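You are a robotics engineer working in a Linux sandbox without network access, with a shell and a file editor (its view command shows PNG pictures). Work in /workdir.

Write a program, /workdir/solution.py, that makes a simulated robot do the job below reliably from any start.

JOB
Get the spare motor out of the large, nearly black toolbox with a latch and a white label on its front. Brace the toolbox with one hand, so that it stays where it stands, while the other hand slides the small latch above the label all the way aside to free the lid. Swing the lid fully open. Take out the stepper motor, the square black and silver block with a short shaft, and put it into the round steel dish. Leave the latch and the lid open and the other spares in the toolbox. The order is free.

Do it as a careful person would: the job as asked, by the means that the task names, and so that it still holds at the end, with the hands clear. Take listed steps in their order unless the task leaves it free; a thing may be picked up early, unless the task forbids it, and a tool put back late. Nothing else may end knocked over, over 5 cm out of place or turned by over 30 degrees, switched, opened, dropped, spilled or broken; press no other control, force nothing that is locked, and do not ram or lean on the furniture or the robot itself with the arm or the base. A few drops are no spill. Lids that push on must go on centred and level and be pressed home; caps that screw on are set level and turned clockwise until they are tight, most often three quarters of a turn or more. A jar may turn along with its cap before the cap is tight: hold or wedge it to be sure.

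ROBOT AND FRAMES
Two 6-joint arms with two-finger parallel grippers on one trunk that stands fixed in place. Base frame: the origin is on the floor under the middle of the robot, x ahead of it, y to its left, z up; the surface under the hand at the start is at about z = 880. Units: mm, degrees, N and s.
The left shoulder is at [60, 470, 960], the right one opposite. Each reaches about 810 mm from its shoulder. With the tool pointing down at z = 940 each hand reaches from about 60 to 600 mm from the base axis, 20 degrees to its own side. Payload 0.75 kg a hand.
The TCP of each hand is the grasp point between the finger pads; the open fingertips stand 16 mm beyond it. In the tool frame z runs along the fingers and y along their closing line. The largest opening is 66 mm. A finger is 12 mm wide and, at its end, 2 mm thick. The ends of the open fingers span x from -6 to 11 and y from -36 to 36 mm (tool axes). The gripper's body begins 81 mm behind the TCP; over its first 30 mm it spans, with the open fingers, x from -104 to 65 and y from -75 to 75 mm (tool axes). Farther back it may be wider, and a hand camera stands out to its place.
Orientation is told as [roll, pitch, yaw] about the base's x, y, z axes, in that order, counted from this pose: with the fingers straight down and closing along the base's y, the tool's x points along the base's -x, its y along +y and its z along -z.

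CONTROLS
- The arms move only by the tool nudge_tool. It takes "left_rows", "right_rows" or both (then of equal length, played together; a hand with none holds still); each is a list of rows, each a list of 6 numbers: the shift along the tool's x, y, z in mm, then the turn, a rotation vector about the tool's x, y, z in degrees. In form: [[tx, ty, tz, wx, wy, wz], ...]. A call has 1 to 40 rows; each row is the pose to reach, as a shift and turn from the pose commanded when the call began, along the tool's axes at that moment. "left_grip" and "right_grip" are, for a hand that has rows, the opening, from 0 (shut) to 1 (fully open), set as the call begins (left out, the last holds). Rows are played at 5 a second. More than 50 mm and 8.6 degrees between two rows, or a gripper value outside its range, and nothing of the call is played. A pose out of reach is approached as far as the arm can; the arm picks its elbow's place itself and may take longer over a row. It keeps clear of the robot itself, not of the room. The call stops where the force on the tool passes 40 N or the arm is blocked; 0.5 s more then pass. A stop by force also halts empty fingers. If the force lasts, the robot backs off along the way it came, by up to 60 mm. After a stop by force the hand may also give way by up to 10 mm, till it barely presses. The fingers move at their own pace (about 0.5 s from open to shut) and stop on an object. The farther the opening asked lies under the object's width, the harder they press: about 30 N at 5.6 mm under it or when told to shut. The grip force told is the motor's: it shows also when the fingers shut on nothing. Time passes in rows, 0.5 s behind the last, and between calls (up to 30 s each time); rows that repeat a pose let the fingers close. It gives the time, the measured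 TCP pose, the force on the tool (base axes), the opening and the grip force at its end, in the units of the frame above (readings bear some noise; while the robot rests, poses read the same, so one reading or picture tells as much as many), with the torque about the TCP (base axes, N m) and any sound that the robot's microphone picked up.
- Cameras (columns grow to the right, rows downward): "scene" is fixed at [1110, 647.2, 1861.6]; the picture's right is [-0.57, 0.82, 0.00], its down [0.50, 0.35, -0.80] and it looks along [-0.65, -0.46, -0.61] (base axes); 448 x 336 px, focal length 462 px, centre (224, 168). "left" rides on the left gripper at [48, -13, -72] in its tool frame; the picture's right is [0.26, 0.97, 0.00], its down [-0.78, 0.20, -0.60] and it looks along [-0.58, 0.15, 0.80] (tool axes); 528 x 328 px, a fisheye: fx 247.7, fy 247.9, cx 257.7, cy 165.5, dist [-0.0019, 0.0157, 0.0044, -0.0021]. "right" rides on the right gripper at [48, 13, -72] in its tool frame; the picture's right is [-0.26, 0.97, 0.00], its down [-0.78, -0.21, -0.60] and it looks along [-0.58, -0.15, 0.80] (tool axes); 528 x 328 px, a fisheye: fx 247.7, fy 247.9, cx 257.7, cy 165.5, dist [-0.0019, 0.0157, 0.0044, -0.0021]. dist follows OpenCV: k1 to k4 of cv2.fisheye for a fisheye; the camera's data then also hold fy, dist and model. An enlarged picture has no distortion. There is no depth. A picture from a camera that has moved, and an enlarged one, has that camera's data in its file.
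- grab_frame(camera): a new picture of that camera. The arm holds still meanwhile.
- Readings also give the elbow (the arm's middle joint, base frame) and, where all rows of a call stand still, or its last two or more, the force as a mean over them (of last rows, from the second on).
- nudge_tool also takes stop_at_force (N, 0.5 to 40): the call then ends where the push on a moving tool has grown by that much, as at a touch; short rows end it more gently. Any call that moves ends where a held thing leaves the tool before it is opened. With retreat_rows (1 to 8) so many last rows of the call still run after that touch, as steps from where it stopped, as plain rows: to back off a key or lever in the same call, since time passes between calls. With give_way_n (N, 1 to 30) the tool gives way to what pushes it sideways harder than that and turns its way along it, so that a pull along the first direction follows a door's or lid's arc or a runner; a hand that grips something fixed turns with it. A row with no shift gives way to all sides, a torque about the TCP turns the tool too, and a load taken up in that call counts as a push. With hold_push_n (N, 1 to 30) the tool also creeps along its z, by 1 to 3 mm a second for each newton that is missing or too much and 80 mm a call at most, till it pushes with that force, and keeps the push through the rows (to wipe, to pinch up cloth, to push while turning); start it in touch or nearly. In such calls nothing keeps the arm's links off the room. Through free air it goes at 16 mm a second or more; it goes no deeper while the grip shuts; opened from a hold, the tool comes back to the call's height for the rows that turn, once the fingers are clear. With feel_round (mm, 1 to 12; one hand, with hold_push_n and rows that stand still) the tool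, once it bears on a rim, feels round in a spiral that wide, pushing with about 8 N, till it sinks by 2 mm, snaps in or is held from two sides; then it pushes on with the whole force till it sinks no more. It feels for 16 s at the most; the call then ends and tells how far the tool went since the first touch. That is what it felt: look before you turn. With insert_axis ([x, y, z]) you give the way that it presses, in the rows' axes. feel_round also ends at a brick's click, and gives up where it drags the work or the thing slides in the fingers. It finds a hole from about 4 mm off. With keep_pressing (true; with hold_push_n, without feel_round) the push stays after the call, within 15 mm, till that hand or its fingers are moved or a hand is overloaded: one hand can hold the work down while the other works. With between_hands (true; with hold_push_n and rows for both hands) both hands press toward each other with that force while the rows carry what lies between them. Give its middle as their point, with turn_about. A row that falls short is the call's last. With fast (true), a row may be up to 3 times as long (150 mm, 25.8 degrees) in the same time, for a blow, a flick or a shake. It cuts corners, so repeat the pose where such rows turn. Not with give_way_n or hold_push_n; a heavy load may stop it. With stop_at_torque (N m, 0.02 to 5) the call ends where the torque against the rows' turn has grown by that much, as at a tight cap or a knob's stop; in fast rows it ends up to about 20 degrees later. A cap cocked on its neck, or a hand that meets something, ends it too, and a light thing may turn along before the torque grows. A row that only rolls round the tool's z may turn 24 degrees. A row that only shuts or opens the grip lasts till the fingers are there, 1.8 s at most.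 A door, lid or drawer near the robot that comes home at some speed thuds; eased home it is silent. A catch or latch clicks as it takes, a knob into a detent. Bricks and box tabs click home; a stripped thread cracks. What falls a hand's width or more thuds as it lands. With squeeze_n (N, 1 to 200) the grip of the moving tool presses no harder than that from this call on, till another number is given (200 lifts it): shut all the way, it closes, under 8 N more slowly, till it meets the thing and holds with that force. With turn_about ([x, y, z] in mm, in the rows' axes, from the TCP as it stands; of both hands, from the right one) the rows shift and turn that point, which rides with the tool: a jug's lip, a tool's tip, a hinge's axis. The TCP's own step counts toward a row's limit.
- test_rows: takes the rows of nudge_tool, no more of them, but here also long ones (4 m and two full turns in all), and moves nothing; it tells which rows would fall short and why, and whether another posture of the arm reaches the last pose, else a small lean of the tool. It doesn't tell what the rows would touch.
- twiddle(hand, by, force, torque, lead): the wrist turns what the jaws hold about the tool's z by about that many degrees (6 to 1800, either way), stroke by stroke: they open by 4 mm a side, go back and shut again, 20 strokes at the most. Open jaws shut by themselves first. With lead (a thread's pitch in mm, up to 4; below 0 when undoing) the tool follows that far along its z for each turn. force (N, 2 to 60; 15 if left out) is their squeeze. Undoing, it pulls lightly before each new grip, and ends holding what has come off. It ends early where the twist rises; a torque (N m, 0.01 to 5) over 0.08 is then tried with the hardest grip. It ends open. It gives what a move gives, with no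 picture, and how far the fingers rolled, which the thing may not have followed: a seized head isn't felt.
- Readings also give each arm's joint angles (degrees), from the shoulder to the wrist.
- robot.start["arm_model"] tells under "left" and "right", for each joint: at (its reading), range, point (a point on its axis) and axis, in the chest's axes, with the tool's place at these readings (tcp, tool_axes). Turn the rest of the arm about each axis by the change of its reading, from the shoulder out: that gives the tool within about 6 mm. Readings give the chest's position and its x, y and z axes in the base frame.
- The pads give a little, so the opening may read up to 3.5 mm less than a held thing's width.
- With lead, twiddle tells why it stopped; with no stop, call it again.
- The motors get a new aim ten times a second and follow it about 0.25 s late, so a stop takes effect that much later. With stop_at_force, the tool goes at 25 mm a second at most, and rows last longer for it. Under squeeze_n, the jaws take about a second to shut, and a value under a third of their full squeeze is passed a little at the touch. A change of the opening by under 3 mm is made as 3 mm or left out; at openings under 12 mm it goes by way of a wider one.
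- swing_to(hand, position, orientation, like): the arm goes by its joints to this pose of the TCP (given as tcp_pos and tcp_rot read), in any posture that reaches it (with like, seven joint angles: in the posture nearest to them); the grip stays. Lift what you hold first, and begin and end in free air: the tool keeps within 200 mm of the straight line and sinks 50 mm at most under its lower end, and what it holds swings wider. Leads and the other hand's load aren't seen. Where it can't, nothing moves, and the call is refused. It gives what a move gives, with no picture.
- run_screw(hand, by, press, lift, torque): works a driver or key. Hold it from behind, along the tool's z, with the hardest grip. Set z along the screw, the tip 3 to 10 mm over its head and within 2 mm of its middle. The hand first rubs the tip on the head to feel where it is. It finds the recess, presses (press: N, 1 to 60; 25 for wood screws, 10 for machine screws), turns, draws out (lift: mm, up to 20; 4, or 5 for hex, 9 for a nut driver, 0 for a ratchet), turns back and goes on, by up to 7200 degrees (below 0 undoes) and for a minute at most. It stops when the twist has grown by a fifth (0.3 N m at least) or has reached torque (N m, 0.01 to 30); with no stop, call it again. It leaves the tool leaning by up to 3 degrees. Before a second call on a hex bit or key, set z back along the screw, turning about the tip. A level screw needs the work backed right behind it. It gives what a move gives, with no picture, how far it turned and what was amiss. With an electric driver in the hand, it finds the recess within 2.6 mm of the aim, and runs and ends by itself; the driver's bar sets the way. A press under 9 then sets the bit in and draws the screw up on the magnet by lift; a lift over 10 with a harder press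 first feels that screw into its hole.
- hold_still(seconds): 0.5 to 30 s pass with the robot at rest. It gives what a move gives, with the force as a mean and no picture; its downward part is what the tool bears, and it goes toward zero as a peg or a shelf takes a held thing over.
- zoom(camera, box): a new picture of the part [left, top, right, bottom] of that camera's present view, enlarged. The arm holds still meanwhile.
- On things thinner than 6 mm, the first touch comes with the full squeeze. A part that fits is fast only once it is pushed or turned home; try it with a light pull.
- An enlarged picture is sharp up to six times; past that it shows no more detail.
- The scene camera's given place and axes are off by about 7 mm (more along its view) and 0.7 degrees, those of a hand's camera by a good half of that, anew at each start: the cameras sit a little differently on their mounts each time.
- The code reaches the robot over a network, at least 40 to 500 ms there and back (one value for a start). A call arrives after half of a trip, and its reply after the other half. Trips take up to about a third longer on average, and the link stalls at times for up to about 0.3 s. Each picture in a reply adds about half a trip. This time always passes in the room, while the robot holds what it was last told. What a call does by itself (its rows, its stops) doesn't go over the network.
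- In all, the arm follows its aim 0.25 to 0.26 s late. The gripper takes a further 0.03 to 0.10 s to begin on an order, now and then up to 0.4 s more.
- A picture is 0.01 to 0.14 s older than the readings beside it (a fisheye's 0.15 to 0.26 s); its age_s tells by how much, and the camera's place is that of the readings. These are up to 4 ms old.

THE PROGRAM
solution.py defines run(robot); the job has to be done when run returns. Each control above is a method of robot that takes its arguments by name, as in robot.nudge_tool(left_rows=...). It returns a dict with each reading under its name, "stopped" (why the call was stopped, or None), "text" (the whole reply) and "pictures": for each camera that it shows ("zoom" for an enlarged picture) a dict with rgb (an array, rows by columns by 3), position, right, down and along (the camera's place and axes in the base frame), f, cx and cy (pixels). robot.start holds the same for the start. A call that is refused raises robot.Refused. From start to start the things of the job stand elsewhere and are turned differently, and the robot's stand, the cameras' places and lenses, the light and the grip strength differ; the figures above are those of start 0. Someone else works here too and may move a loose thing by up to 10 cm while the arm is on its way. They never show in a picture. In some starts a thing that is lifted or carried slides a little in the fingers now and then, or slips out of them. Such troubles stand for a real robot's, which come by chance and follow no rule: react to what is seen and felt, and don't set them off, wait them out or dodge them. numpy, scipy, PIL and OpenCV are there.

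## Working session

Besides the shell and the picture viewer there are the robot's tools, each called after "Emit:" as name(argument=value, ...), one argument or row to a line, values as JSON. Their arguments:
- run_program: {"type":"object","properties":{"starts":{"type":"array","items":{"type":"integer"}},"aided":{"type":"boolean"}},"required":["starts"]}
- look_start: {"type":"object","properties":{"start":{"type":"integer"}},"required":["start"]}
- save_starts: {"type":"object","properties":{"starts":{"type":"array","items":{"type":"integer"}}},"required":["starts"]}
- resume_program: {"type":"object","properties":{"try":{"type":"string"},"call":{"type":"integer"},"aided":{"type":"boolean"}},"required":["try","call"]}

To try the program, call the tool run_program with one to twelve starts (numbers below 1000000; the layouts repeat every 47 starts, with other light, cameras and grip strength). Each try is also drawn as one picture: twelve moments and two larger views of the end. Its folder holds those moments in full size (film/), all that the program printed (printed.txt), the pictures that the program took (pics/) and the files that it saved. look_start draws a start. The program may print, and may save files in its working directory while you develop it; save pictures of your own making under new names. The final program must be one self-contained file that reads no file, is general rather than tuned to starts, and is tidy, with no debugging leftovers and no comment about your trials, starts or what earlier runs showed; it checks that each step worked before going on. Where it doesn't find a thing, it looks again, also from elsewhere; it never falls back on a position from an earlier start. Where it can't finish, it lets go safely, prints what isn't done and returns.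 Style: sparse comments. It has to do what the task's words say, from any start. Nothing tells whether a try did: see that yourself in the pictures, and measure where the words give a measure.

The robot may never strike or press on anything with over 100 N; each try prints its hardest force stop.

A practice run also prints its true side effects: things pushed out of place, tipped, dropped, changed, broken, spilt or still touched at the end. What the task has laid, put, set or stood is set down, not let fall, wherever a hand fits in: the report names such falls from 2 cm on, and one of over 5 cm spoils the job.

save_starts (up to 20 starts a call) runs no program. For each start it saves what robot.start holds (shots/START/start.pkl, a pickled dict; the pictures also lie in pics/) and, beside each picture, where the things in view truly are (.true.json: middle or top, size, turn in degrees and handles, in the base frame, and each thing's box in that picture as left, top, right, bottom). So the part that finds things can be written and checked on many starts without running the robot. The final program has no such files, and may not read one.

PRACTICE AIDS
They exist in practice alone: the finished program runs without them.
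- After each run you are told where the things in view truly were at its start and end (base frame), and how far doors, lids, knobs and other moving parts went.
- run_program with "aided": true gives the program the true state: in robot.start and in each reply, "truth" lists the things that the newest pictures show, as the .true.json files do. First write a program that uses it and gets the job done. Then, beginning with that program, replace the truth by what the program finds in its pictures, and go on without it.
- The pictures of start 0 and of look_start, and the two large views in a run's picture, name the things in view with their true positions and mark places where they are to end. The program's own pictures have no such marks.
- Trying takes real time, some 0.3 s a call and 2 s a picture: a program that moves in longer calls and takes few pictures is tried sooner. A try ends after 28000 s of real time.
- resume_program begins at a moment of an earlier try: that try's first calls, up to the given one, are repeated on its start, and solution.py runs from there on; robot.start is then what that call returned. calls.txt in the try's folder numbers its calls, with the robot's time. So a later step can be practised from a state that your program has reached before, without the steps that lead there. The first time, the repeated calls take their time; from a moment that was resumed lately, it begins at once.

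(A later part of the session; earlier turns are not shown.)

Emit:
run_program(
  starts=[635,636,637,638,639,640,641,642,643,644,645,646],
)

```text
start 635: the program ran to its end; ended at 293 s after 161 calls; force stops 0; side effects: none; picture: runs/062_start635/film.png
truly, at the start (base frame, mm): spares case middle [409.0, -138.0, 924.0], turned -136.0 degrees; spares case latch middle [360.0, -87.0, 965.0], slid to 0.0 (shut 0.0, open 26.0); spares case lid middle [410.0, -140.0, 977.0], turned to -0.0 degrees (shut 0.0, open 96.0); steel parts dish middle [404.0, 358.0, 901.0], turned -14.0 degrees; glass wash jar middle [590.0, 570.0, 925.0], turned -90.0 degrees; frame corner middle [601.0, 335.0, 889.0], turned -90.0 degrees
truly, at the end (base frame, mm): spares case middle [410.0, -141.0, 924.0], turned -137.0 degrees; spares case latch middle [343.0, -107.0, 965.0], slid to 26.0 (shut 0.0, open 26.0); spares case lid middle [469.0, -204.0, 1034.0], turned to 96.0 degrees (shut 0.0, open 96.0); stepper motor middle [408.0, 361.0, 923.0], turned -19.0 degrees; steel parts dish middle [404.0, 358.0, 901.0], turned -14.0 degrees; frame corner screw middle [570.0, 357.0, 902.0], turned to -0.0 degrees (shut 0.0, open 1440.0); glass wash jar middle [590.0, 570.0, 925.0], turned -90.0 degrees; frame corner middle [601.0, 335.0, 889.0], turned -90.0 degrees
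truly, parts that move: spares case latch slides from 0 (shut) to 26 (open) mm: 0 at the start, 0 to 26 on the way, 26 at the end; spares case lid turns from 0 (shut) to 96 (open) degrees: -0 at the start, -0 to 96 on the way, 96 at the end; frame corner screw turns from 0 (shut) to 1440 (open) degrees: -0 at the start, -0 to -0 on the way, -0 at the end; printer door turns from 0 (shut) to 100 (open) degrees: 57.1 at the start, 57.1 to 57.1 on the way, 57.1 at the end; side camera turns from -40 (shut) to 40 (open) degrees: -0 at the start, -0 to -0 on the way, -0 at the end; printer menu dial turns from 0 (shut) to 240 (open) degrees: 0 at the start, 0 to 0 on the way, 0 at the end; filament dryer dial turns from 0 (shut) to 180 (open) degrees: 0 at the start, 0 to 0 on the way, 0 at the end; top bench drawer unit drawer slides from 0 (shut) to 455 (open) mm: 0 at the start, 0 to 0 on the way, 0 at the end
Done: the toolbox is open and the motor is in the dish.

start 636: the program ran to its end; ended at 338 s after 177 calls; force stops 1, the hardest at 40 N; side effects: none; picture: runs/062_start636/film.png
truly, at the start (base frame, mm): spares case middle [441.0, -85.0, 924.0], turned 10.0 degrees; spares case latch middle [453.0, -155.0, 965.0], slid to 0.0 (shut 0.0, open 26.0); spares case lid middle [440.0, -82.0, 977.0], turned to -0.0 degrees (shut 0.0, open 96.0); steel parts dish middle [340.0, 123.0, 901.0], turned -9.0 degrees; glass wash jar middle [540.0, 570.0, 925.0], turned -90.0 degrees; frame corner screw middle [520.0, 269.0, 902.0], turned to -0.0 degrees (shut 0.0, open 1440.0); frame corner middle [551.0, 247.0, 889.0], turned -90.0 degrees
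truly, at the end (base frame, mm): spares case middle [440.0, -82.0, 924.0], turned 10.0 degrees; spares case latch middle [479.0, -148.0, 965.0], slid to 26.0 (shut 0.0, open 26.0); spares case lid middle [425.0, 2.0, 1034.0], turned to 96.0 degrees (shut 0.0, open 96.0); stepper motor middle [338.0, 115.0, 923.0], turned 11.0 degrees; steel parts dish middle [340.0, 123.0, 901.0], turned -9.0 degrees; glass wash jar middle [540.0, 570.0, 925.0], turned -90.0 degrees; frame corner middle [551.0, 247.0, 889.0], turned -90.0 degrees
truly, parts that move: spares case latch slides from 0 (shut) to 26 (open) mm: 0 at the start, 0 to 26 on the way, 26 at the end; spares case lid turns from 0 (shut) to 96 (open) degrees: -0 at the start, -0 to 96 on the way, 96 at the end; frame corner screw turns from 0 (shut) to 1440 (open) degrees: -0 at the start, -0 to -0 on the way, -0 at the end; printer door turns from 0 (shut) to 100 (open) degrees: 57.1 at the start, 57.1 to 57.1 on the way, 57.1 at the end; printer menu dial turns from 0 (shut) to 240 (open) degrees: 0 at the start, 0 to 0 on the way, 0 at the end; side camera turns from -40 (shut) to 40 (open) degrees: -0 at the start, -0 to -0 on the way, -0 at the end
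Done: the toolbox is open and the motor is in the dish.

start 637: the program ran to its end; ended at 382 s after 193 calls; force stops 0; side effects: none; picture: runs/062_start637/film.png
truly, at the start (base frame, mm): spares case middle [553.0, -124.0, 924.0], turned -43.0 degrees; spares case latch middle [505.0, -176.0, 965.0], slid to 0.0 (shut 0.0, open 26.0); spares case lid middle [554.0, -122.0, 977.0], turned to -0.0 degrees (shut 0.0, open 96.0); steel parts dish middle [354.0, 262.0, 901.0], turned -8.0 degrees; glass wash jar middle [540.0, 520.0, 925.0], turned -90.0 degrees; frame corner middle [551.0, 304.0, 889.0], turned -90.0 degrees; wire brush middle [540.0, 740.0, 900.0], turned -87.0 degrees
truly, at the end (base frame, mm): spares case middle [555.0, -117.0, 924.0], turned -43.0 degrees; spares case latch middle [525.0, -187.0, 965.0], slid to 26.0 (shut 0.0, open 26.0); spares case lid middle [613.0, -54.0, 1034.0], turned to 96.0 degrees (shut 0.0, open 96.0); stepper motor middle [354.0, 257.0, 923.0], turned 76.0 degrees; steel parts dish middle [354.0, 262.0, 901.0], turned -8.0 degrees; glass wash jar middle [540.0, 520.0, 925.0], turned -90.0 degrees; frame corner screw middle [520.0, 326.0, 902.0], turned to -0.0 degrees (shut 0.0, open 1440.0); frame corner middle [551.0, 304.0, 889.0], turned -90.0 degrees; wire brush middle [540.0, 740.0, 900.0], turned -87.0 degrees; empty spool middle [655.0, 585.0, 903.0], turned -82.0 degrees
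truly, parts that move: spares case latch slides from 0 (shut) to 26 (open) mm: 0 at the start, 0 to 26 on the way, 26 at the end; spares case lid turns from 0 (shut) to 96 (open) degrees: -0 at the start, -0 to 96 on the way, 96 at the end; frame corner screw turns from 0 (shut) to 1440 (open) degrees: -0 at the start, -0 to -0 on the way, -0 at the end; printer door turns from 0 (shut) to 100 (open) degrees: 57.1 at the start, 57.1 to 57.1 on the way, 57.1 at the end; left belt tension knob turns from 0 (shut) to 180 (open) degrees: 180 at the start, 180 to 180 on the way, 180 at the end; printer menu dial turns from 0 (shut) to 240 (open) degrees: 0 at the start, 0 to 0 on the way, 0 at the end; filament dryer dial turns from 0 (shut) to 180 (open) degrees: 0 at the start, 0 to 0 on the way, 0 at the end
Setback: stopped in row 4 (left hand): the held thing left the tool; the commanded pose is now the measured one
Done: the toolbox is open and the motor is in the dish.

start 638: the program ran to its end; ended at 208 s after 130 calls; force stops 0; side effects: none; picture: runs/062_start638/film.png
truly, at the start (base frame, mm): spares case middle [424.0, 26.0, 924.0], turned -156.0 degrees; spares case latch middle [395.0, 91.0, 965.0], slid to 0.0 (shut 0.0, open 26.0); spares case lid middle [425.0, 24.0, 977.0], turned to -0.0 degrees (shut 0.0, open 96.0); steel parts dish middle [378.0, 300.0, 901.0], turned -147.0 degrees; frame corner middle [551.0, 359.0, 889.0], turned -90.0 degrees
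truly, at the end (base frame, mm): spares case middle [426.0, 23.0, 924.0], turned -157.0 degrees; spares case latch middle [375.0, 79.0, 965.0], slid to 26.0 (shut 0.0, open 26.0); spares case lid middle [459.0, -56.0, 1034.0], turned to 96.0 degrees (shut 0.0, open 96.0); stepper motor middle [382.0, 300.0, 923.0], turned -138.0 degrees; steel parts dish middle [378.0, 300.0, 901.0], turned -147.0 degrees; frame corner screw middle [520.0, 381.0, 902.0], turned to -0.0 degrees (shut 0.0, open 1440.0); glass wash jar middle [540.0, 570.0, 925.0], turned -90.0 degrees; frame corner middle [551.0, 359.0, 889.0], turned -90.0 degrees; wire brush middle [540.0, 790.0, 900.0], turned -87.0 degrees
truly, parts that move: spares case latch slides from 0 (shut) to 26 (open) mm: 0 at the start, 0 to 26 on the way, 26 at the end; spares case lid turns from 0 (shut) to 96 (open) degrees: -0 at the start, -0 to 96 on the way, 96 at the end; frame corner screw turns from 0 (shut) to 1440 (open) degrees: -0 at the start, -0 to -0 on the way, -0 at the end; filament dryer dial turns from 0 (shut) to 180 (open) degrees: 0 at the start, 0 to 0 on the way, 0 at the end; side camera turns from -40 (shut) to 40 (open) degrees: -0 at the start, -0 to -0 on the way, -0 at the end; printer door turns from 0 (shut) to 100 (open) degrees: 57.1 at the start, 57.1 to 57.1 on the way, 57.1 at the end
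Done: the toolbox is open and the motor is in the dish.

start 639: the program ran to its end; ended at 357 s after 191 calls; force stops 0; side effects: none; picture: runs/062_start639/film.png
truly, at the start (base frame, mm): spares case middle [409.0, -148.0, 924.0], turned -71.0 degrees; spares case latch middle [341.0, -171.0, 965.0], slid to 0.0 (shut 0.0, open 26.0); spares case lid middle [411.0, -148.0, 977.0], turned to -0.0 degrees (shut 0.0, open 96.0); steel parts dish middle [305.0, 270.0, 901.0], turned 53.0 degrees; frame corner middle [479.0, 400.0, 889.0], turned -90.0 degrees; glass wash jar middle [540.0, 570.0, 925.0], turned -90.0 degrees
truly, at the end (base frame, mm): spares case middle [412.0, -146.0, 924.0], turned -72.0 degrees; spares case latch middle [353.0, -193.0, 965.0], slid to 26.0 (shut 0.0, open 26.0); spares case lid middle [494.0, -119.0, 1034.0], turned to 96.0 degrees (shut 0.0, open 96.0); stepper motor middle [304.0, 277.0, 923.0], turned -98.0 degrees; steel parts dish middle [305.0, 270.0, 901.0], turned 53.0 degrees; frame corner middle [479.0, 400.0, 889.0], turned -90.0 degrees; glass wash jar middle [540.0, 570.0, 925.0], turned -90.0 degrees
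truly, parts that move: spares case latch slides from 0 (shut) to 26 (open) mm: 0 at the start, 0 to 26 on the way, 26 at the end; spares case lid turns from 0 (shut) to 96 (open) degrees: -0 at the start, -0 to 96 on the way, 96 at the end; frame corner screw turns from 0 (shut) to 1440 (open) degrees: 0 at the start, 0 to 0 on the way, 0 at the end; printer door turns from 0 (shut) to 100 (open) degrees: 57.1 at the start, 57.1 to 57.1 on the way, 57.1 at the end; left belt tension knob turns from 0 (shut) to 180 (open) degrees: 180 at the start, 180 to 180 on the way, 180 at the end
Setback: the motor is not in the fingers
Done: the toolbox is open and the motor is in the dish.

start 640: the program ran to its end; ended at 278 s after 157 calls; force stops 0; side effects: none; picture: runs/062_start640/film.png
truly, at the start (base frame, mm): spares case middle [433.0, -102.0, 924.0], turned -58.0 degrees; spares case latch middle [373.0, -140.0, 965.0], slid to 0.0 (shut 0.0, open 26.0); spares case lid middle [435.0, -101.0, 977.0], turned to -0.0 degrees (shut 0.0, open 96.0); steel parts dish middle [372.0, 242.0, 901.0], turned 93.0 degrees; frame corner middle [466.0, 400.0, 889.0], turned -90.0 degrees; glass wash jar middle [540.0, 570.0, 925.0], turned -90.0 degrees
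truly, at the end (base frame, mm): spares case middle [436.0, -98.0, 924.0], turned -59.0 degrees; spares case latch middle [389.0, -157.0, 965.0], slid to 26.0 (shut 0.0, open 26.0); spares case lid middle [510.0, -54.0, 1034.0], turned to 96.0 degrees (shut 0.0, open 96.0); stepper motor middle [371.0, 241.0, 923.0], turned -124.0 degrees; steel parts dish middle [372.0, 242.0, 901.0], turned 93.0 degrees; frame corner screw middle [435.0, 422.0, 902.0], turned to 0.0 degrees (shut 0.0, open 1440.0); frame corner middle [466.0, 400.0, 889.0], turned -90.0 degrees; glass wash jar middle [540.0, 570.0, 925.0], turned -90.0 degrees
truly, parts that move: spares case latch slides from 0 (shut) to 26 (open) mm: 0 at the start, 0 to 26 on the way, 26 at the end; spares case lid turns from 0 (shut) to 96 (open) degrees: -0 at the start, -0 to 96 on the way, 96 at the end; frame corner screw turns from 0 (shut) to 1440 (open) degrees: 0 at the start, 0 to 0 on the way, 0 at the end; printer door turns from 0 (shut) to 100 (open) degrees: 57.1 at the start, 57.1 to 57.1 on the way, 57.1 at the end; left belt tension knob turns from 0 (shut) to 180 (open) degrees: 180 at the start, 180 to 180 on the way, 180 at the end; filament dryer dial turns from 0 (shut) to 180 (open) degrees: 0 at the start, 0 to 0 on the way, 0 at the end
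Done: the toolbox is open and the motor is in the dish.

start 641: the program ran to its end; ended at 294 s after 146 calls; force stops 1, the hardest at 40 N; side effects: none; picture: runs/062_start641/film.png
truly, at the start (base frame, mm): spares case middle [369.0, -143.0, 924.0], turned -95.0 degrees; spares case latch middle [299.0, -137.0, 965.0], slid to 0.0 (shut 0.0, open 26.0); spares case lid middle [372.0, -143.0, 977.0], turned to -0.0 degrees (shut 0.0, open 96.0); steel parts dish middle [434.0, 95.0, 901.0], turned 31.0 degrees; glass wash jar middle [590.0, 520.0, 925.0], turned -90.0 degrees
truly, at the end (base frame, mm): spares case middle [371.0, -148.0, 924.0], turned -94.0 degrees; spares case latch middle [299.0, -169.0, 965.0], slid to 26.0 (shut 0.0, open 26.0); spares case lid middle [457.0, -153.0, 1034.0], turned to 96.0 degrees (shut 0.0, open 96.0); stepper motor middle [443.0, 97.0, 923.0], turned -143.0 degrees; steel parts dish middle [434.0, 95.0, 901.0], turned 31.0 degrees; glass wash jar middle [590.0, 520.0, 925.0], turned -90.0 degrees; frame corner screw middle [570.0, 245.0, 902.0], turned to 0.0 degrees (shut 0.0, open 1440.0); small blower housing middle [352.0, -115.0, 888.0], turned -102.0 degrees
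truly, parts that move: spares case latch slides from 0 (shut) to 26 (open) mm: 0 at the start, 0 to 26 on the way, 26 at the end; spares case lid turns from 0 (shut) to 96 (open) degrees: -0 at the start, -0 to 96 on the way, 96 at the end; frame corner screw turns from 0 (shut) to 1440 (open) degrees: 0 at the start, 0 to 0 on the way, 0 at the end
Done: the toolbox is open and the motor is in the dish.

start 642: the program ran to its end; ended at 314 s after 166 calls; force stops 0; side effects: none; picture: runs/062_start642/film.png
truly, at the start (base frame, mm): spares case middle [509.0, -139.0, 924.0], turned -34.0 degrees; spares case latch middle [469.0, -198.0, 965.0], slid to 0.0 (shut 0.0, open 26.0); spares case lid middle [510.0, -137.0, 977.0], turned to -0.0 degrees (shut 0.0, open 96.0); steel parts dish middle [343.0, 151.0, 901.0], turned -91.0 degrees; frame corner screw middle [481.0, 322.0, 902.0], turned to -0.0 degrees (shut 0.0, open 1440.0); frame corner middle [512.0, 300.0, 889.0], turned -90.0 degrees; glass wash jar middle [590.0, 470.0, 925.0], turned -90.0 degrees; wire brush middle [590.0, 690.0, 900.0], turned -87.0 degrees
truly, at the end (base frame, mm): spares case middle [511.0, -138.0, 924.0], turned -33.0 degrees; spares case lid middle [557.0, -66.0, 1034.0], turned to 96.0 degrees (shut 0.0, open 96.0); stepper motor middle [341.0, 144.0, 923.0], turned 63.0 degrees; steel parts dish middle [343.0, 151.0, 901.0], turned -91.0 degrees; frame corner middle [512.0, 300.0, 889.0], turned -90.0 degrees; glass wash jar middle [590.0, 470.0, 925.0], turned -90.0 degrees; wire brush middle [590.0, 690.0, 900.0], turned -87.0 degrees
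truly, parts that move: spares case latch slides from 0 (shut) to 26 (open) mm: 0 at the start, 0 to 26 on the way, 26 at the end; spares case lid turns from 0 (shut) to 96 (open) degrees: -0 at the start, -0 to 96 on the way, 96 at the end; frame corner screw turns from 0 (shut) to 1440 (open) degrees: -0 at the start, -0 to -0 on the way, -0 at the end; printer door turns from 0 (shut) to 100 (open) degrees: 57.1 at the start, 57.1 to 57.1 on the way, 57.1 at the end; printer menu dial turns from 0 (shut) to 240 (open) degrees: 0 at the start, 0 to 0 on the way, 0 at the end
Done: the toolbox is open and the motor is in the dish.

start 643: the program ran to its end; ended at 662 s after 328 calls; force stops 1, the hardest at 40 N; side effects: spare motor was dropped, not set down; stepper motor was let fall 7 cm into its place; picture: runs/062_start643/film.png
truly, at the start (base frame, mm): spares case middle [492.0, -154.0, 924.0], turned -28.0 degrees; spares case latch middle [459.0, -217.0, 965.0], slid to 0.0 (shut 0.0, open 26.0); spares case lid middle [493.0, -152.0, 977.0], turned to -0.0 degrees (shut 0.0, open 96.0); steel parts dish middle [361.0, 178.0, 901.0], turned 15.0 degrees; glass wash jar middle [540.0, 570.0, 925.0], turned -90.0 degrees; frame corner screw middle [520.0, 325.0, 902.0], turned to -0.0 degrees (shut 0.0, open 1440.0); frame corner middle [551.0, 303.0, 889.0], turned -90.0 degrees
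truly, at the end (base frame, mm): spares case middle [493.0, -149.0, 924.0], turned -26.0 degrees; spares case latch middle [485.0, -224.0, 965.0], slid to 26.0 (shut 0.0, open 26.0); spares case lid middle [531.0, -73.0, 1034.0], turned to 95.4 degrees (shut 0.0, open 96.0); stepper motor middle [453.0, -94.0, 900.0], turned -51.0 degrees; steel parts dish middle [361.0, 178.0, 901.0], turned 15.0 degrees; glass wash jar middle [540.0, 570.0, 925.0], turned -90.0 degrees; frame corner middle [551.0, 303.0, 889.0], turned -90.0 degrees; small blower housing middle [456.0, -155.0, 888.0], turned -34.0 degrees
truly, parts that move: spares case latch slides from 0 (shut) to 26 (open) mm: 0 at the start, 0 to 26 on the way, 26 at the end; spares case lid turns from 0 (shut) to 96 (open) degrees: -0 at the start, -0 to 96 on the way, 95.4 at the end; frame corner screw turns from 0 (shut) to 1440 (open) degrees: -0 at the start, -0 to -0 on the way, -0 at the end; printer door turns from 0 (shut) to 100 (open) degrees: 57.1 at the start, 57.1 to 57.1 on the way, 57.1 at the end; printer menu dial turns from 0 (shut) to 240 (open) degrees: 0 at the start, 0 to 0 on the way, 0 at the end; side camera turns from -40 (shut) to 40 (open) degrees: -0 at the start, -0 to -0 on the way, -0 at the end; left belt tension knob turns from 0 (shut) to 180 (open) degrees: 180 at the start, 180 to 180 on the way, 180 at the end
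Setback: stopped in row 9 (right hand): the held thing left the tool; the commanded pose is now the measured one
Setback: found no way to take the motor
Setback: found no way to take the motor
Setback: found no way to take the motor
Setback: found no way to take the motor
Setback: found no way to take the motor
Setback: found no way to take the motor
Setback: found no way to take the motor
Setback: found no way to take the motor
Setback: found no way to take the motor
Setback: found no way to take the motor
Setback: did not find the motor
Setback: found no way to take the motor
Setback: did not find the motor
Not done: the motor is not in the dish

start 644: the program ran to its end; ended at 234 s after 136 calls; force stops 0; side effects: none; picture: runs/062_start644/film.png
truly, at the start (base frame, mm): spares case middle [512.0, -172.0, 924.0], turned -53.0 degrees; spares case latch middle [455.0, -215.0, 965.0], slid to 0.0 (shut 0.0, open 26.0); spares case lid middle [514.0, -171.0, 977.0], turned to -0.0 degrees (shut 0.0, open 96.0); steel parts dish middle [305.0, 126.0, 901.0], turned 59.0 degrees; glass wash jar middle [540.0, 520.0, 925.0], turned -90.0 degrees; frame corner screw middle [520.0, 314.0, 902.0], turned to -0.0 degrees (shut 0.0, open 1440.0); frame corner middle [551.0, 292.0, 889.0], turned -90.0 degrees; wire brush middle [540.0, 740.0, 900.0], turned -87.0 degrees
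truly, at the end (base frame, mm): spares case middle [515.0, -175.0, 924.0], turned -52.0 degrees; spares case latch middle [475.0, -240.0, 965.0], slid to 26.0 (shut 0.0, open 26.0); spares case lid middle [583.0, -123.0, 1034.0], turned to 96.0 degrees (shut 0.0, open 96.0); stepper motor middle [305.0, 127.0, 923.0], turned -108.0 degrees; steel parts dish middle [305.0, 126.0, 901.0], turned 59.0 degrees; glass wash jar middle [540.0, 520.0, 925.0], turned -90.0 degrees; frame corner middle [551.0, 292.0, 889.0], turned -90.0 degrees; wire brush middle [540.0, 740.0, 900.0], turned -87.0 degrees
truly, parts that move: spares case latch slides from 0 (shut) to 26 (open) mm: 0 at the start, 0 to 26 on the way, 26 at the end; spares case lid turns from 0 (shut) to 96 (open) degrees: -0 at the start, -0 to 96 on the way, 96 at the end; frame corner screw turns from 0 (shut) to 1440 (open) degrees: -0 at the start, -0 to -0 on the way, -0 at the end; printer door turns from 0 (shut) to 100 (open) degrees: 57.1 at the start, 57.1 to 57.1 on the way, 57.1 at the end; printer menu dial turns from 0 (shut) to 240 (open) degrees: 0 at the start, 0 to 0 on the way, 0 at the end; side camera turns from -40 (shut) to 40 (open) degrees: -0 at the start, -0 to -0 on the way, -0 at the end
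Done: the toolbox is open and the motor is in the dish.

start 645: the program ran to its end; ended at 260 s after 164 calls; force stops 0; side effects: none; picture: runs/062_start645/film.png
truly, at the start (base frame, mm): spares case middle [510.0, -55.0, 924.0], turned -121.0 degrees; spares case latch middle [449.0, -19.0, 965.0], slid to 0.0 (shut 0.0, open 26.0); spares case lid middle [512.0, -56.0, 977.0], turned to -0.0 degrees (shut 0.0, open 96.0); steel parts dish middle [453.0, 342.0, 901.0], turned 154.0 degrees; glass wash jar middle [540.0, 520.0, 925.0], turned -90.0 degrees; wire brush middle [540.0, 740.0, 900.0], turned -87.0 degrees; frame corner middle [647.0, 350.0, 889.0], turned -90.0 degrees
truly, at the end (base frame, mm): spares case middle [512.0, -58.0, 924.0], turned -120.0 degrees; spares case latch middle [437.0, -45.0, 965.0], slid to 26.0 (shut 0.0, open 26.0); spares case lid middle [586.0, -101.0, 1034.0], turned to 96.0 degrees (shut 0.0, open 96.0); stepper motor middle [452.0, 346.0, 923.0], turned 163.0 degrees; steel parts dish middle [453.0, 342.0, 901.0], turned 154.0 degrees; glass wash jar middle [540.0, 520.0, 925.0], turned -90.0 degrees; frame corner screw middle [616.0, 372.0, 902.0], turned to -0.0 degrees (shut 0.0, open 1440.0); wire brush middle [540.0, 740.0, 900.0], turned -87.0 degrees; frame corner middle [647.0, 350.0, 889.0], turned -90.0 degrees
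truly, parts that move: spares case latch slides from 0 (shut) to 26 (open) mm: 0 at the start, 0 to 26 on the way, 26 at the end; spares case lid turns from 0 (shut) to 96 (open) degrees: -0 at the start, -0 to 96 on the way, 96 at the end; frame corner screw turns from 0 (shut) to 1440 (open) degrees: -0 at the start, -0 to -0 on the way, -0 at the end; side camera turns from -40 (shut) to 40 (open) degrees: -0 at the start, -0 to -0 on the way, -0 at the end; printer door turns from 0 (shut) to 100 (open) degrees: 57.1 at the start, 57.1 to 57.1 on the way, 57.1 at the end; filament dryer dial turns from 0 (shut) to 180 (open) degrees: 0 at the start, 0 to 0 on the way, 0 at the end; filament dryer lid turns from 0 (shut) to 105 (open) degrees: -0 at the start, -0 to -0 on the way, -0 at the end
Done: the toolbox is open and the motor is in the dish.

start 646: the program ran to its end; ended at 260 s after 131 calls; force stops 0; side effects: none; picture: runs/062_start646/film.png
truly, at the start (base frame, mm): spares case middle [412.0, -11.0, 924.0], turned -69.0 degrees; spares case latch middle [346.0, -37.0, 965.0], slid to 0.0 (shut 0.0, open 26.0); spares case lid middle [414.0, -10.0, 977.0], turned to -0.0 degrees (shut 0.0, open 96.0); steel parts dish middle [356.0, 235.0, 901.0], turned 31.0 degrees
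truly, at the end (base frame, mm): spares case middle [412.0, -12.0, 924.0], turned -68.0 degrees; spares case latch middle [356.0, -62.0, 965.0], slid to 26.0 (shut 0.0, open 26.0); spares case lid middle [492.0, 20.0, 1034.0], turned to 96.0 degrees (shut 0.0, open 96.0); stepper motor middle [357.0, 235.0, 923.0], turned -86.0 degrees; steel parts dish middle [356.0, 235.0, 901.0], turned 32.0 degrees; frame corner middle [555.0, 400.0, 889.0], turned -90.0 degrees; glass wash jar middle [590.0, 570.0, 925.0], turned -90.0 degrees
truly, parts that move: spares case latch slides from 0 (shut) to 26 (open) mm: 0 at the start, 0 to 26 on the way, 26 at the end; spares case lid turns from 0 (shut) to 96 (open) degrees: -0 at the start, -0 to 96 on the way, 96 at the end; frame corner screw turns from 0 (shut) to 1440 (open) degrees: -0 at the start, -0 to -0 on the way, -0 at the end
Done: the toolbox is open and the motor is in the dish.
```

View /workdir/runs/062_start643/film.png

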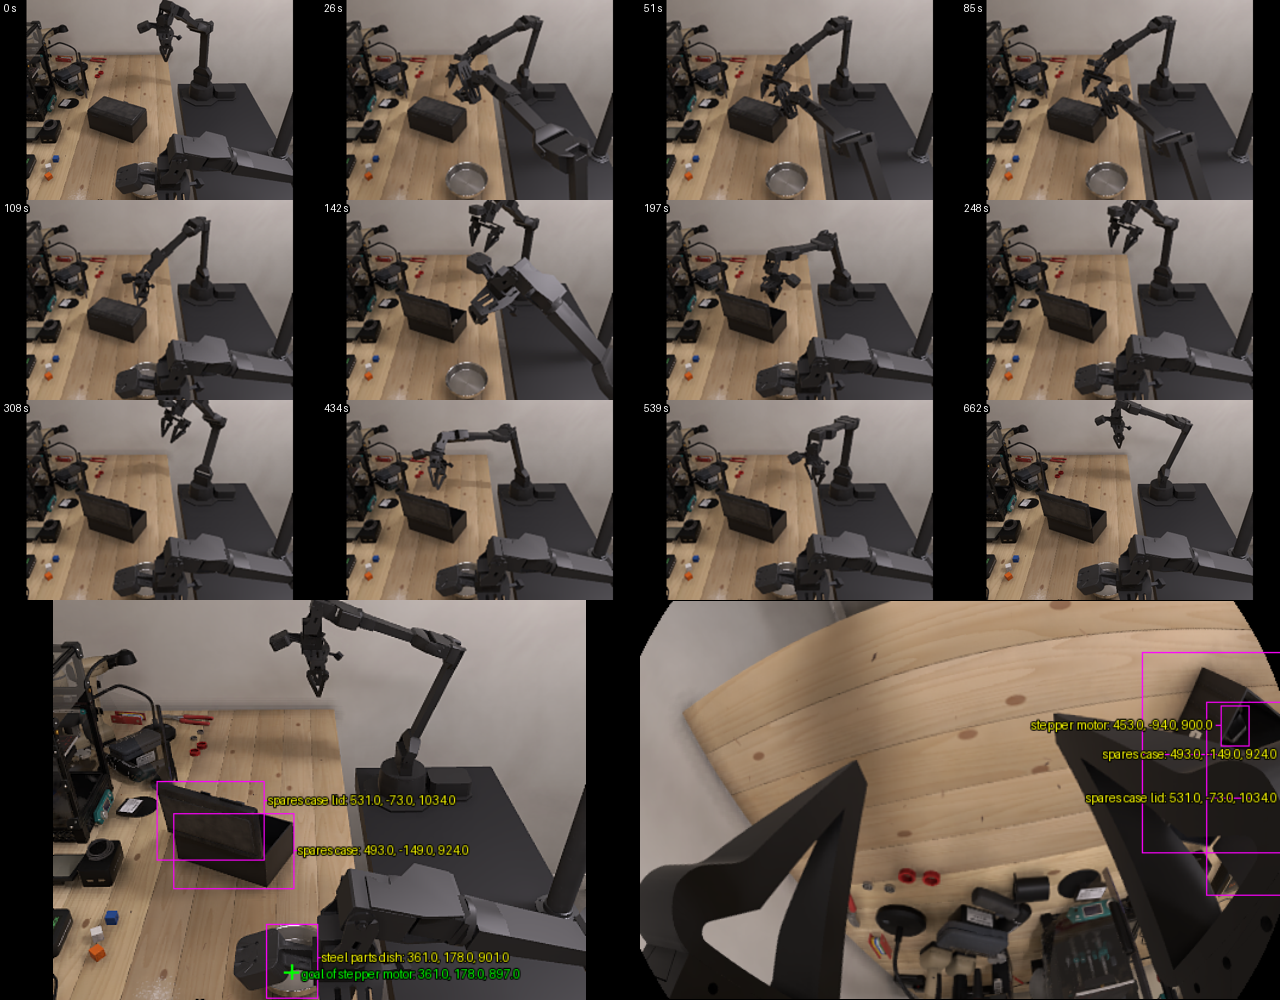

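```bash
cd /workdir && cat src/h_fetch.py
```

```text
# ---------------------------------------------------------------- the motor's way to the dish

PINCH = TIP - 6.5 * Z
SHAFT_GRIPS = ((1.0, 22.0, 12.0), (1.8, 16.0, 13.0), (3.0, 15.0, 15.5))  # cost, opening, height over the face
BODY_GRIPS = ((0.0, 58.0, 3.0), (3.0, 45.0, 11.0))  # cost, opening, height over the middle


class Grasp:
    """A way to take the motor. The fingers close level but for the cant, which the motor will follow."""

    def __init__(self, hand, motor, opening, point, azimuth, dip, roll, cant=0):
        self.hand, self.opening, self.dip, self.roll, self.by_body = hand, opening, dip, roll, opening > 36
        R = aimed(azimuth, dip, roll)
        self.pose = placed(R @ turn(cant * X), PINCH, point)
        self.held = inv(placed(R, PINCH, point)) @ motor

    def set_downs(self, place):
        """(cost, pose) of ways to stand the motor at this place."""
        for aside, lean in itertools.product((0, -25, 25, -55, 55), (0, 8, -8, -15, -22)):
            R = aimed(self.hand.bearing(place) + aside, self.dip + lean, self.roll)
            T = placed(R, apply(self.held, MOTOR_MIDDLE), place + (18 + 0.25 * abs(lean)) * Z)
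            yield self.hand.effort([T, shifted(T, 30 * Z)]) + (lean / 9) ** 2 + (aside / 120) ** 2, T

    def raised(self, T, shift):
        T = shifted(T, shift)
        return self.hand.eased(T, apply(T @ self.held, MOTOR_MIDDLE))

    def way_back(self, T):
        back = shifted(T, -45 * T[:3, 2])
        return [back, self.hand.eased(shifted(back, 40 * Z), back[:3, 3])]


class Fetcher(Opener):
    def __init__(self, robot):
        super().__init__(robot)
        self.motor = self.grasp = self.trace = None
        self.laid, self.relays, self.tried = False, 0, []

    def middle(self):
        return apply(self.motor, MOTOR_MIDDLE)

    def top(self):
        """The frame of the motor's upper side."""
        return pose(turn(yaw_of(self.motor) * Z), self.middle() + 18 * Z)

    def in_box(self):
        return bool(distances([self.middle()], [block(self.box, *BODY)])[0] < 0)

    def in_dish(self):
        return np.linalg.norm((self.middle() - self.dish[:3, 3])[:2]) < DISH_RADIUS - 18

    # ---- finding it

    def floor(self, places):
        """The places, dropped onto the table or the floor of the toolbox or the dish."""
        places = np.array(places, float) * (1, 1, 0) + TABLE * Z
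        boxed = distances(places + 44 * Z, [block(self.box, *BODY)]) < 0
        dished = np.linalg.norm(places - self.dish[:3, 3], axis=1) < DISH_RADIUS
        return places + (FLOOR * boxed + DISH_FLOOR * dished)[:, None] * Z

    def floors_near(self, around, reach):
        places = near(pose(p=around), reach, 3)
        return self.floor(places[np.abs(distances(places + 44 * Z, [block(self.box, *BODY)]) + 1) > 12])

    def look_into_box(self, x):
        points = apply(self.box, grid(x + np.linspace(-54, 54, 5), np.linspace(-60, 64, 5), [40]))
        eyes = [((dx / 70) ** 2 + (y / 70) ** 2 + ((z - 290) / 100) ** 2, apply(self.box, (x + dx, y, z)))
                for dx, y, z in grid((-50, 0, 50), (-80, -40, 0), (250, 310))]
        hand, viewpoint = self.take_viewpoint(points, eyes)
        self.fix_on_outline(hand)
        if hand.sees(hand.tool, points) < 5:
            self.go(hand, viewpoint)
        view = self.look(hand, points, 0.2)
        quality, seen = find_in_box(view, self.floors_near(apply(self.box, (x, 0, 0)), 85))
        if DEBUG: sighted(self, quality, seen)
        top = apply(seen, MOTOR_MIDDLE) + 18 * Z
        rise = (TABLE + FLOOR + 36 - top[2]) * Z
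        if quality < 0.6 or abs(rise[2]) > 28:
            raise Lost("the motor is not in the toolbox")
        view.camera = shifted(view.camera, rise)
        quality, box = fit_body(view, self.box, self.lid, top + rise)
        if DEBUG: print('  body', round(quality, 2), apply(inv(box), top + rise).round(1))
        seen = self.box @ inv(box) @ shifted(seen, rise) if quality > 0.7 else seen
        self.motor = resting(np.r_[apply(seen, MOTOR_MIDDLE)[:2], TABLE + FLOOR + 18], yaw_of(seen), 90 * lying(seen))

    def look_at_table(self, around, reach):
        points = near(pose(p=around), reach / 2, reach / 2) + 20 * Z
        eyes = [((x * x + y * y) / 120 ** 2, np.r_[around[:2], TABLE] + (x, y, 290)) for x, y in grid((-120, -60, 0), (-120, -60, 0, 60, 120))]
        hand, _ = self.take_viewpoint(points, eyes)
        if np.linalg.norm((around - self.dish[:3, 3])[:2]) < DISH_RADIUS + 30:
            self.fix_on_dish(hand)
        view = self.look(hand, points, 0.6)
        quality, seen = find_in_open(view, self.floors_near(around, reach))
        if DEBUG: sighted(self, quality, seen)
        if quality < 0.6:
            raise Lost("the motor is not on the table")
        middle, tilt = apply(seen, MOTOR_MIDDLE), tilt_of(seen) * lying(seen)
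        self.motor = resting(view.on_level(view.project(middle), self.floor([middle])[0, 2] + middle_height(tilt)), yaw_of(seen), tilt)

    def seek(self):
        """Look for the motor where it was last, then in the toolbox and farther around."""
        if DEBUG: stage('seek')
        looks = [(self.look_into_box, x) for x in (-58, 55)]
        if self.trace is not None:
            outside = distances([np.r_[self.trace[:2], TABLE + 44]], [block(self.box, *BODY)])[0]
            looks = looks if outside < 100 else []
            looks.insert(2 * (outside < 0), (self.look_at_table, self.trace, 110))
            looks += [(self.look_at_table, self.trace + 130 * heading(a), 110) for a in range(0, 360, 72)]
        for look, *where in looks:
            try:
                return look(*where)
            except Stopped:
                raise
            except Failed:
                continue
        raise Lost("did not find the motor")

    # ---- planning

    def grasps(self, hand):
        """(cost, grasp) by the shaft or by the body. The ends of a lying motor are taken above its shaft."""
        straight, cants = hand.bearing(self.middle()), (0, -6, 6, -12, 12)
        if lying(self.motor):
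            sides = (90, 270) if leaning(self.motor) else range(0, 360, 90)
            ways = [(opening, self.middle() + (height if a % 180 else 12) * Z, yaw_of(self.motor) + a, cant, cost + 1.5 * (a % 180 == 0))
                    for (cost, opening, height), a, cant in itertools.product(BODY_GRIPS, sides, cants)]
        else:
            ways = [(BODY_GRIPS[0][1], self.middle(), yaw_of(self.motor) + a, 0, 0) for a in range(0, 360, 90)]
            ways += [(opening, apply(self.motor, height * Z), straight + aside, cant, cost)
                     for (cost, opening, height), aside, cant in itertools.product(SHAFT_GRIPS, range(-90, 91, 10), cants)]
        for dip, roll, (opening, point, azimuth, cant, cost) in itertools.product(range(90, 44, -5), (0, 180), ways):
            yield cost + ((90 - dip) / 32) ** 2 + (cant / 9) ** 2, Grasp(hand, self.motor, opening, point, azimuth, dip, roll, cant)

    def over_motor(self, grasp, height, roll=0):
        """A pose for looking at the motor, with the fingertips about so far above it."""
        distance, top, R = 88 + height / -grasp.pose[2, 2], self.top()[:3, 3], grasp.pose[:3, :3] @ turn(roll * Z)
        return grasp.hand.eased(placed(R, np.array([48 - 0.24 * distance, 0, distance - 72]), top), top)

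    def plan_looks(self, grasp, things):
        """The cost, and two poses to look at the motor from: turned as for the grasp, or rolled where a wall would hide it."""
        hand, face = grasp.hand, apply(self.top(), face_edges(5)[:, 0])

        def further(poses):
            effort = hand.effort([*poses, grasp.pose])
            if effort == math.inf:
                return effort
            hidden = sum(weight * blocked((T @ hand.camera)[:3, 3], face, things, 1).mean() for T, weight in zip(poses, (0.3, 1)))
            return 0.3 * effort + 7 * hidden + tight(hand.room(poses, things, OPEN), 5, 18)

        rolls = (0, -45, 45, -85, 85) if self.in_box() else (0,)
        return least_costly([((roll / 60) ** 2, [self.over_motor(grasp, height, roll) for height in (125, 70)]) for roll in rolls], further)

    def pick_poses(self, grasp):
        """Two poses on the way to the grasp, and those of the lift."""
        T, inward = grasp.pose, np.zeros(3)
        if self.in_box():
            inward = np.r_[0.3 * (apply(self.box, (math.copysign(58, apply(inv(self.box), self.middle())[0]), 0, 0)) - self.middle())[:2], 0]
        heights = (45, 80, 112) if self.in_box() else (45, 75) if self.in_dish() else (50,)
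        return [self.over_motor(grasp, 70), shifted(T, -28 * T[:3, 2]), shifted(T, 16 * Z),
                *(grasp.raised(T, height * Z + inward) for height in heights)]

    def brink(self, point):
        """Cost of having the motor near the table's edge."""
        return (max(0.0, self.table_edge + 85 - point[0]) / 22) ** 2

    def dish_spots(self):
        return [(0, self.dish[:3, 3] + DISH_FLOOR * Z)]

    def handover(self, spot, things):
        """Cost for the left hand of taking the motor from this spot, with some reach to spare."""
        hand, options = self.left, []
        bearing = hand.bearing(spot)
        for dip, (aside, roll) in itertools.product(range(90, 44, -5), ((0, 0), (-30, 180), (30, 180))):
            T = placed(aimed(bearing + aside, dip, roll), PINCH, spot + 48 * Z)
            options.append((((90 - dip) / 32) ** 2 + 0.7 * hand.effort([shifted(T, 10 * heading(bearing) + 25 * Z)]), T))
        return least_costly(options, lambda T: tight(hand.room([T], things, SHAFT_GRIPS[0][1]), 14, 34))[0]

    def bare_spots(self, grasp):
        """(cost, place) of bare spots on the table that both this grasp and the left hand reach, best first."""
        if self.spots is None:
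            spots, things = grid(np.arange(self.table_edge + 45, 560, 20), np.arange(-200, 370, 20), [TABLE]), self.box_blocks() + self.around()
            patch = near(pose(), 55, 11) - TABLE * Z
            patches = np.maximum(spots[:, None] + patch, (self.table_edge + 20, -np.inf, 0))
            wood = np.max([view.at(view.woody, patches, 0) for view in self.views], 0).mean(1)
            costs = [tight(room, 42, 125) + 30 * (1 - share) + self.brink(spot)
                     for spot, share, room in zip(spots, wood, distances(spots + 20 * Z, things))]
            self.spots = [(cost + self.handover(spot, things), spot) for cost, spot in zip(costs, spots) if cost < 9]
        reach = 590 + 200 * math.cos(math.radians(grasp.dip - 22))
        spots = [(cost + (max(0.0, math.dist(spot, grasp.hand.shoulder) - reach + 130) / 45) ** 2, cost, spot) for cost, spot in self.spots]
        return [(cost, spot) for _, cost, spot in sorted(spots, key=lambda spot: spot[0]) if cost < 14]

    def put_options(self, grasp, places):
        """The ways to stand the motor at these (cost, place) pairs, and how to reckon their further cost."""
        hand, things = grasp.hand, grown(self.box_blocks() + self.around(), 15)

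        def further(T):
            back = grasp.way_back(T)
            if any(hand.posture(step) is None for step in back):
                return math.inf
            room = min(hand.room([T], things, grasp.opening, behind=55), 12 + hand.room(back, things, grasp.opening, behind=55))
            return tight(room, 3, 30) + 0.1 * hand.effort([T, *(grasp.raised(T, z * Z) for z in (50, 85))])

        return [(cost + more, T) for cost, place in places for more, T in grasp.set_downs(place)], further

    def plan_put(self, grasp, places):
        hand, (options, further) = grasp.hand, self.put_options(grasp, places)
        options = [(cost + (np.abs(hand.posture(T) - hand.q).max() / 170) ** 2, T) for cost, T in options if cost < math.inf]
        return self.cheapest(options, further, "to set the motor down")

    def plan_pick(self):
        """A grasp, and the poses to look from before it."""
        things = (grown(self.box_blocks(hollow=True), 12 * (not self.in_box())) + BACKDROP
                  + grown(self.dish_blocks(hollow=True), 12 * (not self.in_dish())))
        onward = {}

        def way_on(grasp):
            hand, stance = grasp.hand, (grasp.hand, grasp.dip, grasp.roll, grasp.by_body)
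            if stance not in onward:
                places = [(cost, spot + 20 * heading(hand.bearing(spot))) for cost, spot in self.dish_spots()]
                onward[stance] = least_costly(*self.put_options(grasp, places))[0]
                if hand is self.right and onward[stance] > 3:
                    relay = 2.5 + 3 * self.relays + least_costly(*self.put_options(grasp, self.bare_spots(grasp)[:25]))[0]
                    onward[stance] = min(onward[stance], relay)
            return onward[stance]

        def further(grasp):
            hand = grasp.hand
            cost = tight(hand.room([grasp.pose], things, grasp.opening), 1, 10)
            if cost == math.inf:
                return cost
            poses = self.pick_poses(grasp)
            if hand.effort(poses) == math.inf:
                return math.inf
            return (cost + 0.3 * hand.effort(poses) + gap(poses[0], grasp.pose)[1] / 12 + way_on(grasp)
                    + tight(hand.room(poses, things, grasp.opening), 1, 6) + self.plan_looks(grasp, things)[0])

        def repeats(grasp):
            return sum(far < 25 and angle < 30 for far, angle in (gap(T, grasp.pose) for T in self.tried))

        options = [(cost + 0.5 * hand.effort([grasp.pose]) + 1.5 * repeats(grasp), grasp)
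                   for hand in self.hands for cost, grasp in self.grasps(hand)]
        grasp = self.cheapest(options, further, "to take the motor")
        self.tried.append(grasp.pose)
        return grasp, self.plan_looks(grasp, things)[1]

    # ---- taking and carrying it

    def fix_on_motor(self, hand, reach):
        view = self.look(hand, apply(self.top(), corners((-reach, -reach, 0), (reach, reach, 0))), 0.3 + 0.2 * lying(self.motor))
        eye = view.camera[:3, 3]
        for low, high in WALLS:
            if blocked(eye, apply(self.top(), 1.4 * face_edges(3)[:, 0]), [block(self.box, low, high)], 1).any():
                view.hide(apply(self.box, corners(low, high)), 2 * view.scale(self.middle()))
        quality, seen = find_again(view, self.floors_near(self.middle(), reach), self.motor, self.in_box())
        if DEBUG: sighted(self, quality, seen)
        boxed_as_known = self.in_box() and gap(seen, self.motor)[0] < 20  # part of its face may mirror a dark wall
        if quality < (0.45 if boxed_as_known else 0.6):
            raise Lost("the motor is not where it was")
        twist = wrap(yaw_of(self.motor) - yaw_of(seen), 90)
        if DEBUG: print('  shift', (self.motor - seen)[:3, 3].round(1), round(twist, 1))
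        if abs(twist) > 10 or abs(seen[2, 3] - self.motor[2, 3]) > 0.45 * reach:
            raise Lost("the motor does not stand as it did")
        hand.locate(placed(turn(twist * Z), seen[:3, 3], self.motor[:3, 3]) @ hand.tool)

    def pick(self):
        try:
            grasp, (far, close) = self.plan_pick()
        except NoWay:
            self.laid = self.in_dish()
            raise
        hand = grasp.hand
        if DEBUG: stage('pick'); print('pick', hand.name, grasp.opening, describe(grasp.pose[:3, :3]), round(hand.room([grasp.pose], self.box_blocks(True), grasp.opening), 1))
        above, before, *lift = self.pick_poses(grasp)
        self.park(hand.partner)
        self.go(hand, far)
        if self.in_box():
            with contextlib.suppress(Lost):
                self.fix_on_outline(hand)
        with contextlib.suppress(*[Lost] * self.in_box()):
            self.fix_on_motor(hand, 45)
        hand.settle(close, 2.5, 10)
        self.fix_on_motor(hand, 27)
        hand.grip(grasp.opening)
        if gap(close, above)[1] > 20:
            hand.move(above, pace=12)
        self.retreat = hand, [before, above]
        hand.settle(before, 1.2, 6)
        if grasp.opening < BODY_GRIPS[0][1]:
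            with contextlib.suppress(*[Lost] * self.in_box()):
                self.fix_on_motor(hand, 14)
        hand.settle(blend(before, grasp.pose, 0.6), 1.2, 4)
        hand.move(grasp.pose, pace=3, load=0)
        if DEBUG: print('  at grasp', (hand.tool - grasp.pose)[:3, 3].round(1))
        self.grasp, self.laid, hand.cargo = grasp, False, apply(grasp.held, MOTOR_HULL)
        hand.grip(0.0, 5)
        if DEBUG: print('  width', hand.width)
        self.check_hold()
        self.retreat = hand, lift
        hand.move(lift[0], pace=7, load=0)
        self.retreat = hand, lift[-1:]
        hand.move(*lift[1:], pace=12, load=0)
        self.retreat = None

    def check_hold(self):
        hand = self.grasp.hand
        if not (hand.width > 25 if self.grasp.by_body else 1 < hand.width < 10):
            raise Lost("the motor is not in the fingers")
        self.motor = hand.tool @ self.grasp.held
        self.trace = self.middle()

    def carry(self, goal):
        """Take the motor to a pose by the way on which a slip does least harm: low, and well in from the table's edge."""
        hand, middle = self.grasp.hand, apply(self.grasp.held, MOTOR_MIDDLE)
        things, first, last = self.obstacles(hand), hand.q, hand.posture(goal)
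        start, end = apply(hand.tool, middle), apply(goal, middle)
        if last is None or math.dist(start, end) < 70:
            return self.go(hand, goal)
        least = min(14, hand.clearance(first, things), hand.clearance(last, things))

        def posture_at(point):
            done, left = math.dist(start, point), math.dist(point, end)
            q = first + (last - first) * done / (done + left)
            T = hand.as_true(hand.fk(q))
            R = turn((hand.bearing(point) - hand.bearing(apply(T, middle))) * Z) @ T[:3, :3]
            return hand.ik(hand.as_read(placed(R, middle, point)), q)

        def toll(point):
            q = posture_at(point)
            cost = 1 + awkward(q) / 2 + self.brink(point) + ((point[2] - 18 - TABLE) / 70) ** 2
            return cost if cost == math.inf else cost + 3 * tight(hand.clearance(q, things), least, 45)

        way = cheapest_way(start, end, toll)
        count = 0 if way is None else int(max(1.5 * len(way), np.abs(last - first).max() / 4)) + 2
        path = [posture_at(point) for point in along_way(way, count)] if count else [None]
        if DEBUG: print('  carry', count, way is not None and way.round().astype(int).tolist())
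        if any(q is None or hand.clearance(q, things) < 0.6 * least for q in path) or np.abs(np.diff(path, axis=0)).max() > 25:
            return self.go(hand, goal)
        hand.drive(path)

    def fix_on_dish(self, hand):
        view = self.look(hand, apply(self.dish, circle(DISH_RADIUS, DISH_HEIGHT, 8)[:, 0]), 0.45)
        view.hide(apply(self.box, corners(BODY[0], LID[1])))
        quality, seen = find_dish(view, near(self.dish, 130, 6))
        if DEBUG: print('  dish', round(quality, 2), seen is not None and (seen - self.dish)[:3, 3].round())
        if quality < 0.35:
            raise Lost("the dish is not where it was")
        self.dish = flat_pose(*seen[:2, 3], 0)

    def set_down(self, target):
        hand = self.grasp.hand
        self.retreat = hand, [self.grasp.raised(target, 75 * Z)]
        hand.move(self.grasp.raised(target, 50 * Z), shifted(target, 28 * Z), pace=12, load=0)
        self.check_hold()
        self.laid = True
        if not hand.touch_down(target, 25) or hand.tool[2, 3] > target[2, 3] + 20:
            raise Lost("the motor does not come to rest where it should")
        if DEBUG: print('  down', (hand.tool - target)[:3, 3].round(1), hand.width)
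        self.check_hold()
        hand.hold(hand.q)
        self.retreat = hand, self.grasp.way_back(hand.tool)
        self.let_go()
        self.withdraw()

    def let_go(self):
        hand, opening = self.grasp.hand, self.grasp.opening
        self.motor, self.grasp, hand.cargo = None, None, hand.cargo[:0]
        hand.grip(opening)

    def put_at(self, target):
        hand = self.grasp.hand
        if DEBUG: print('put', describe(target[:3, :3]), target[:3, 3].round())
        self.carry(self.grasp.raised(target, 75 * Z))
        self.set_down(target)
        self.park(hand)

    def put_aside(self):
        self.relays += 1
        self.put_at(self.plan_put(self.grasp, self.bare_spots(self.grasp)[:120]))

    def put(self):
        """Stand the motor in the dish, or, where this hand cannot, on the table for the other one."""
        grasp, hand = self.grasp, self.grasp.hand
        if DEBUG: stage('put')
        self.check_hold()
        try:
            self.carry(grasp.raised(self.plan_put(grasp, self.dish_spots()), 85 * Z))
            self.check_hold()
            self.fix_on_dish(hand)
            target = self.plan_put(grasp, self.dish_spots())
        except NoWay:
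            self.setbacks += 1
            self.put_aside()
        else:
            self.put_at(target)
```

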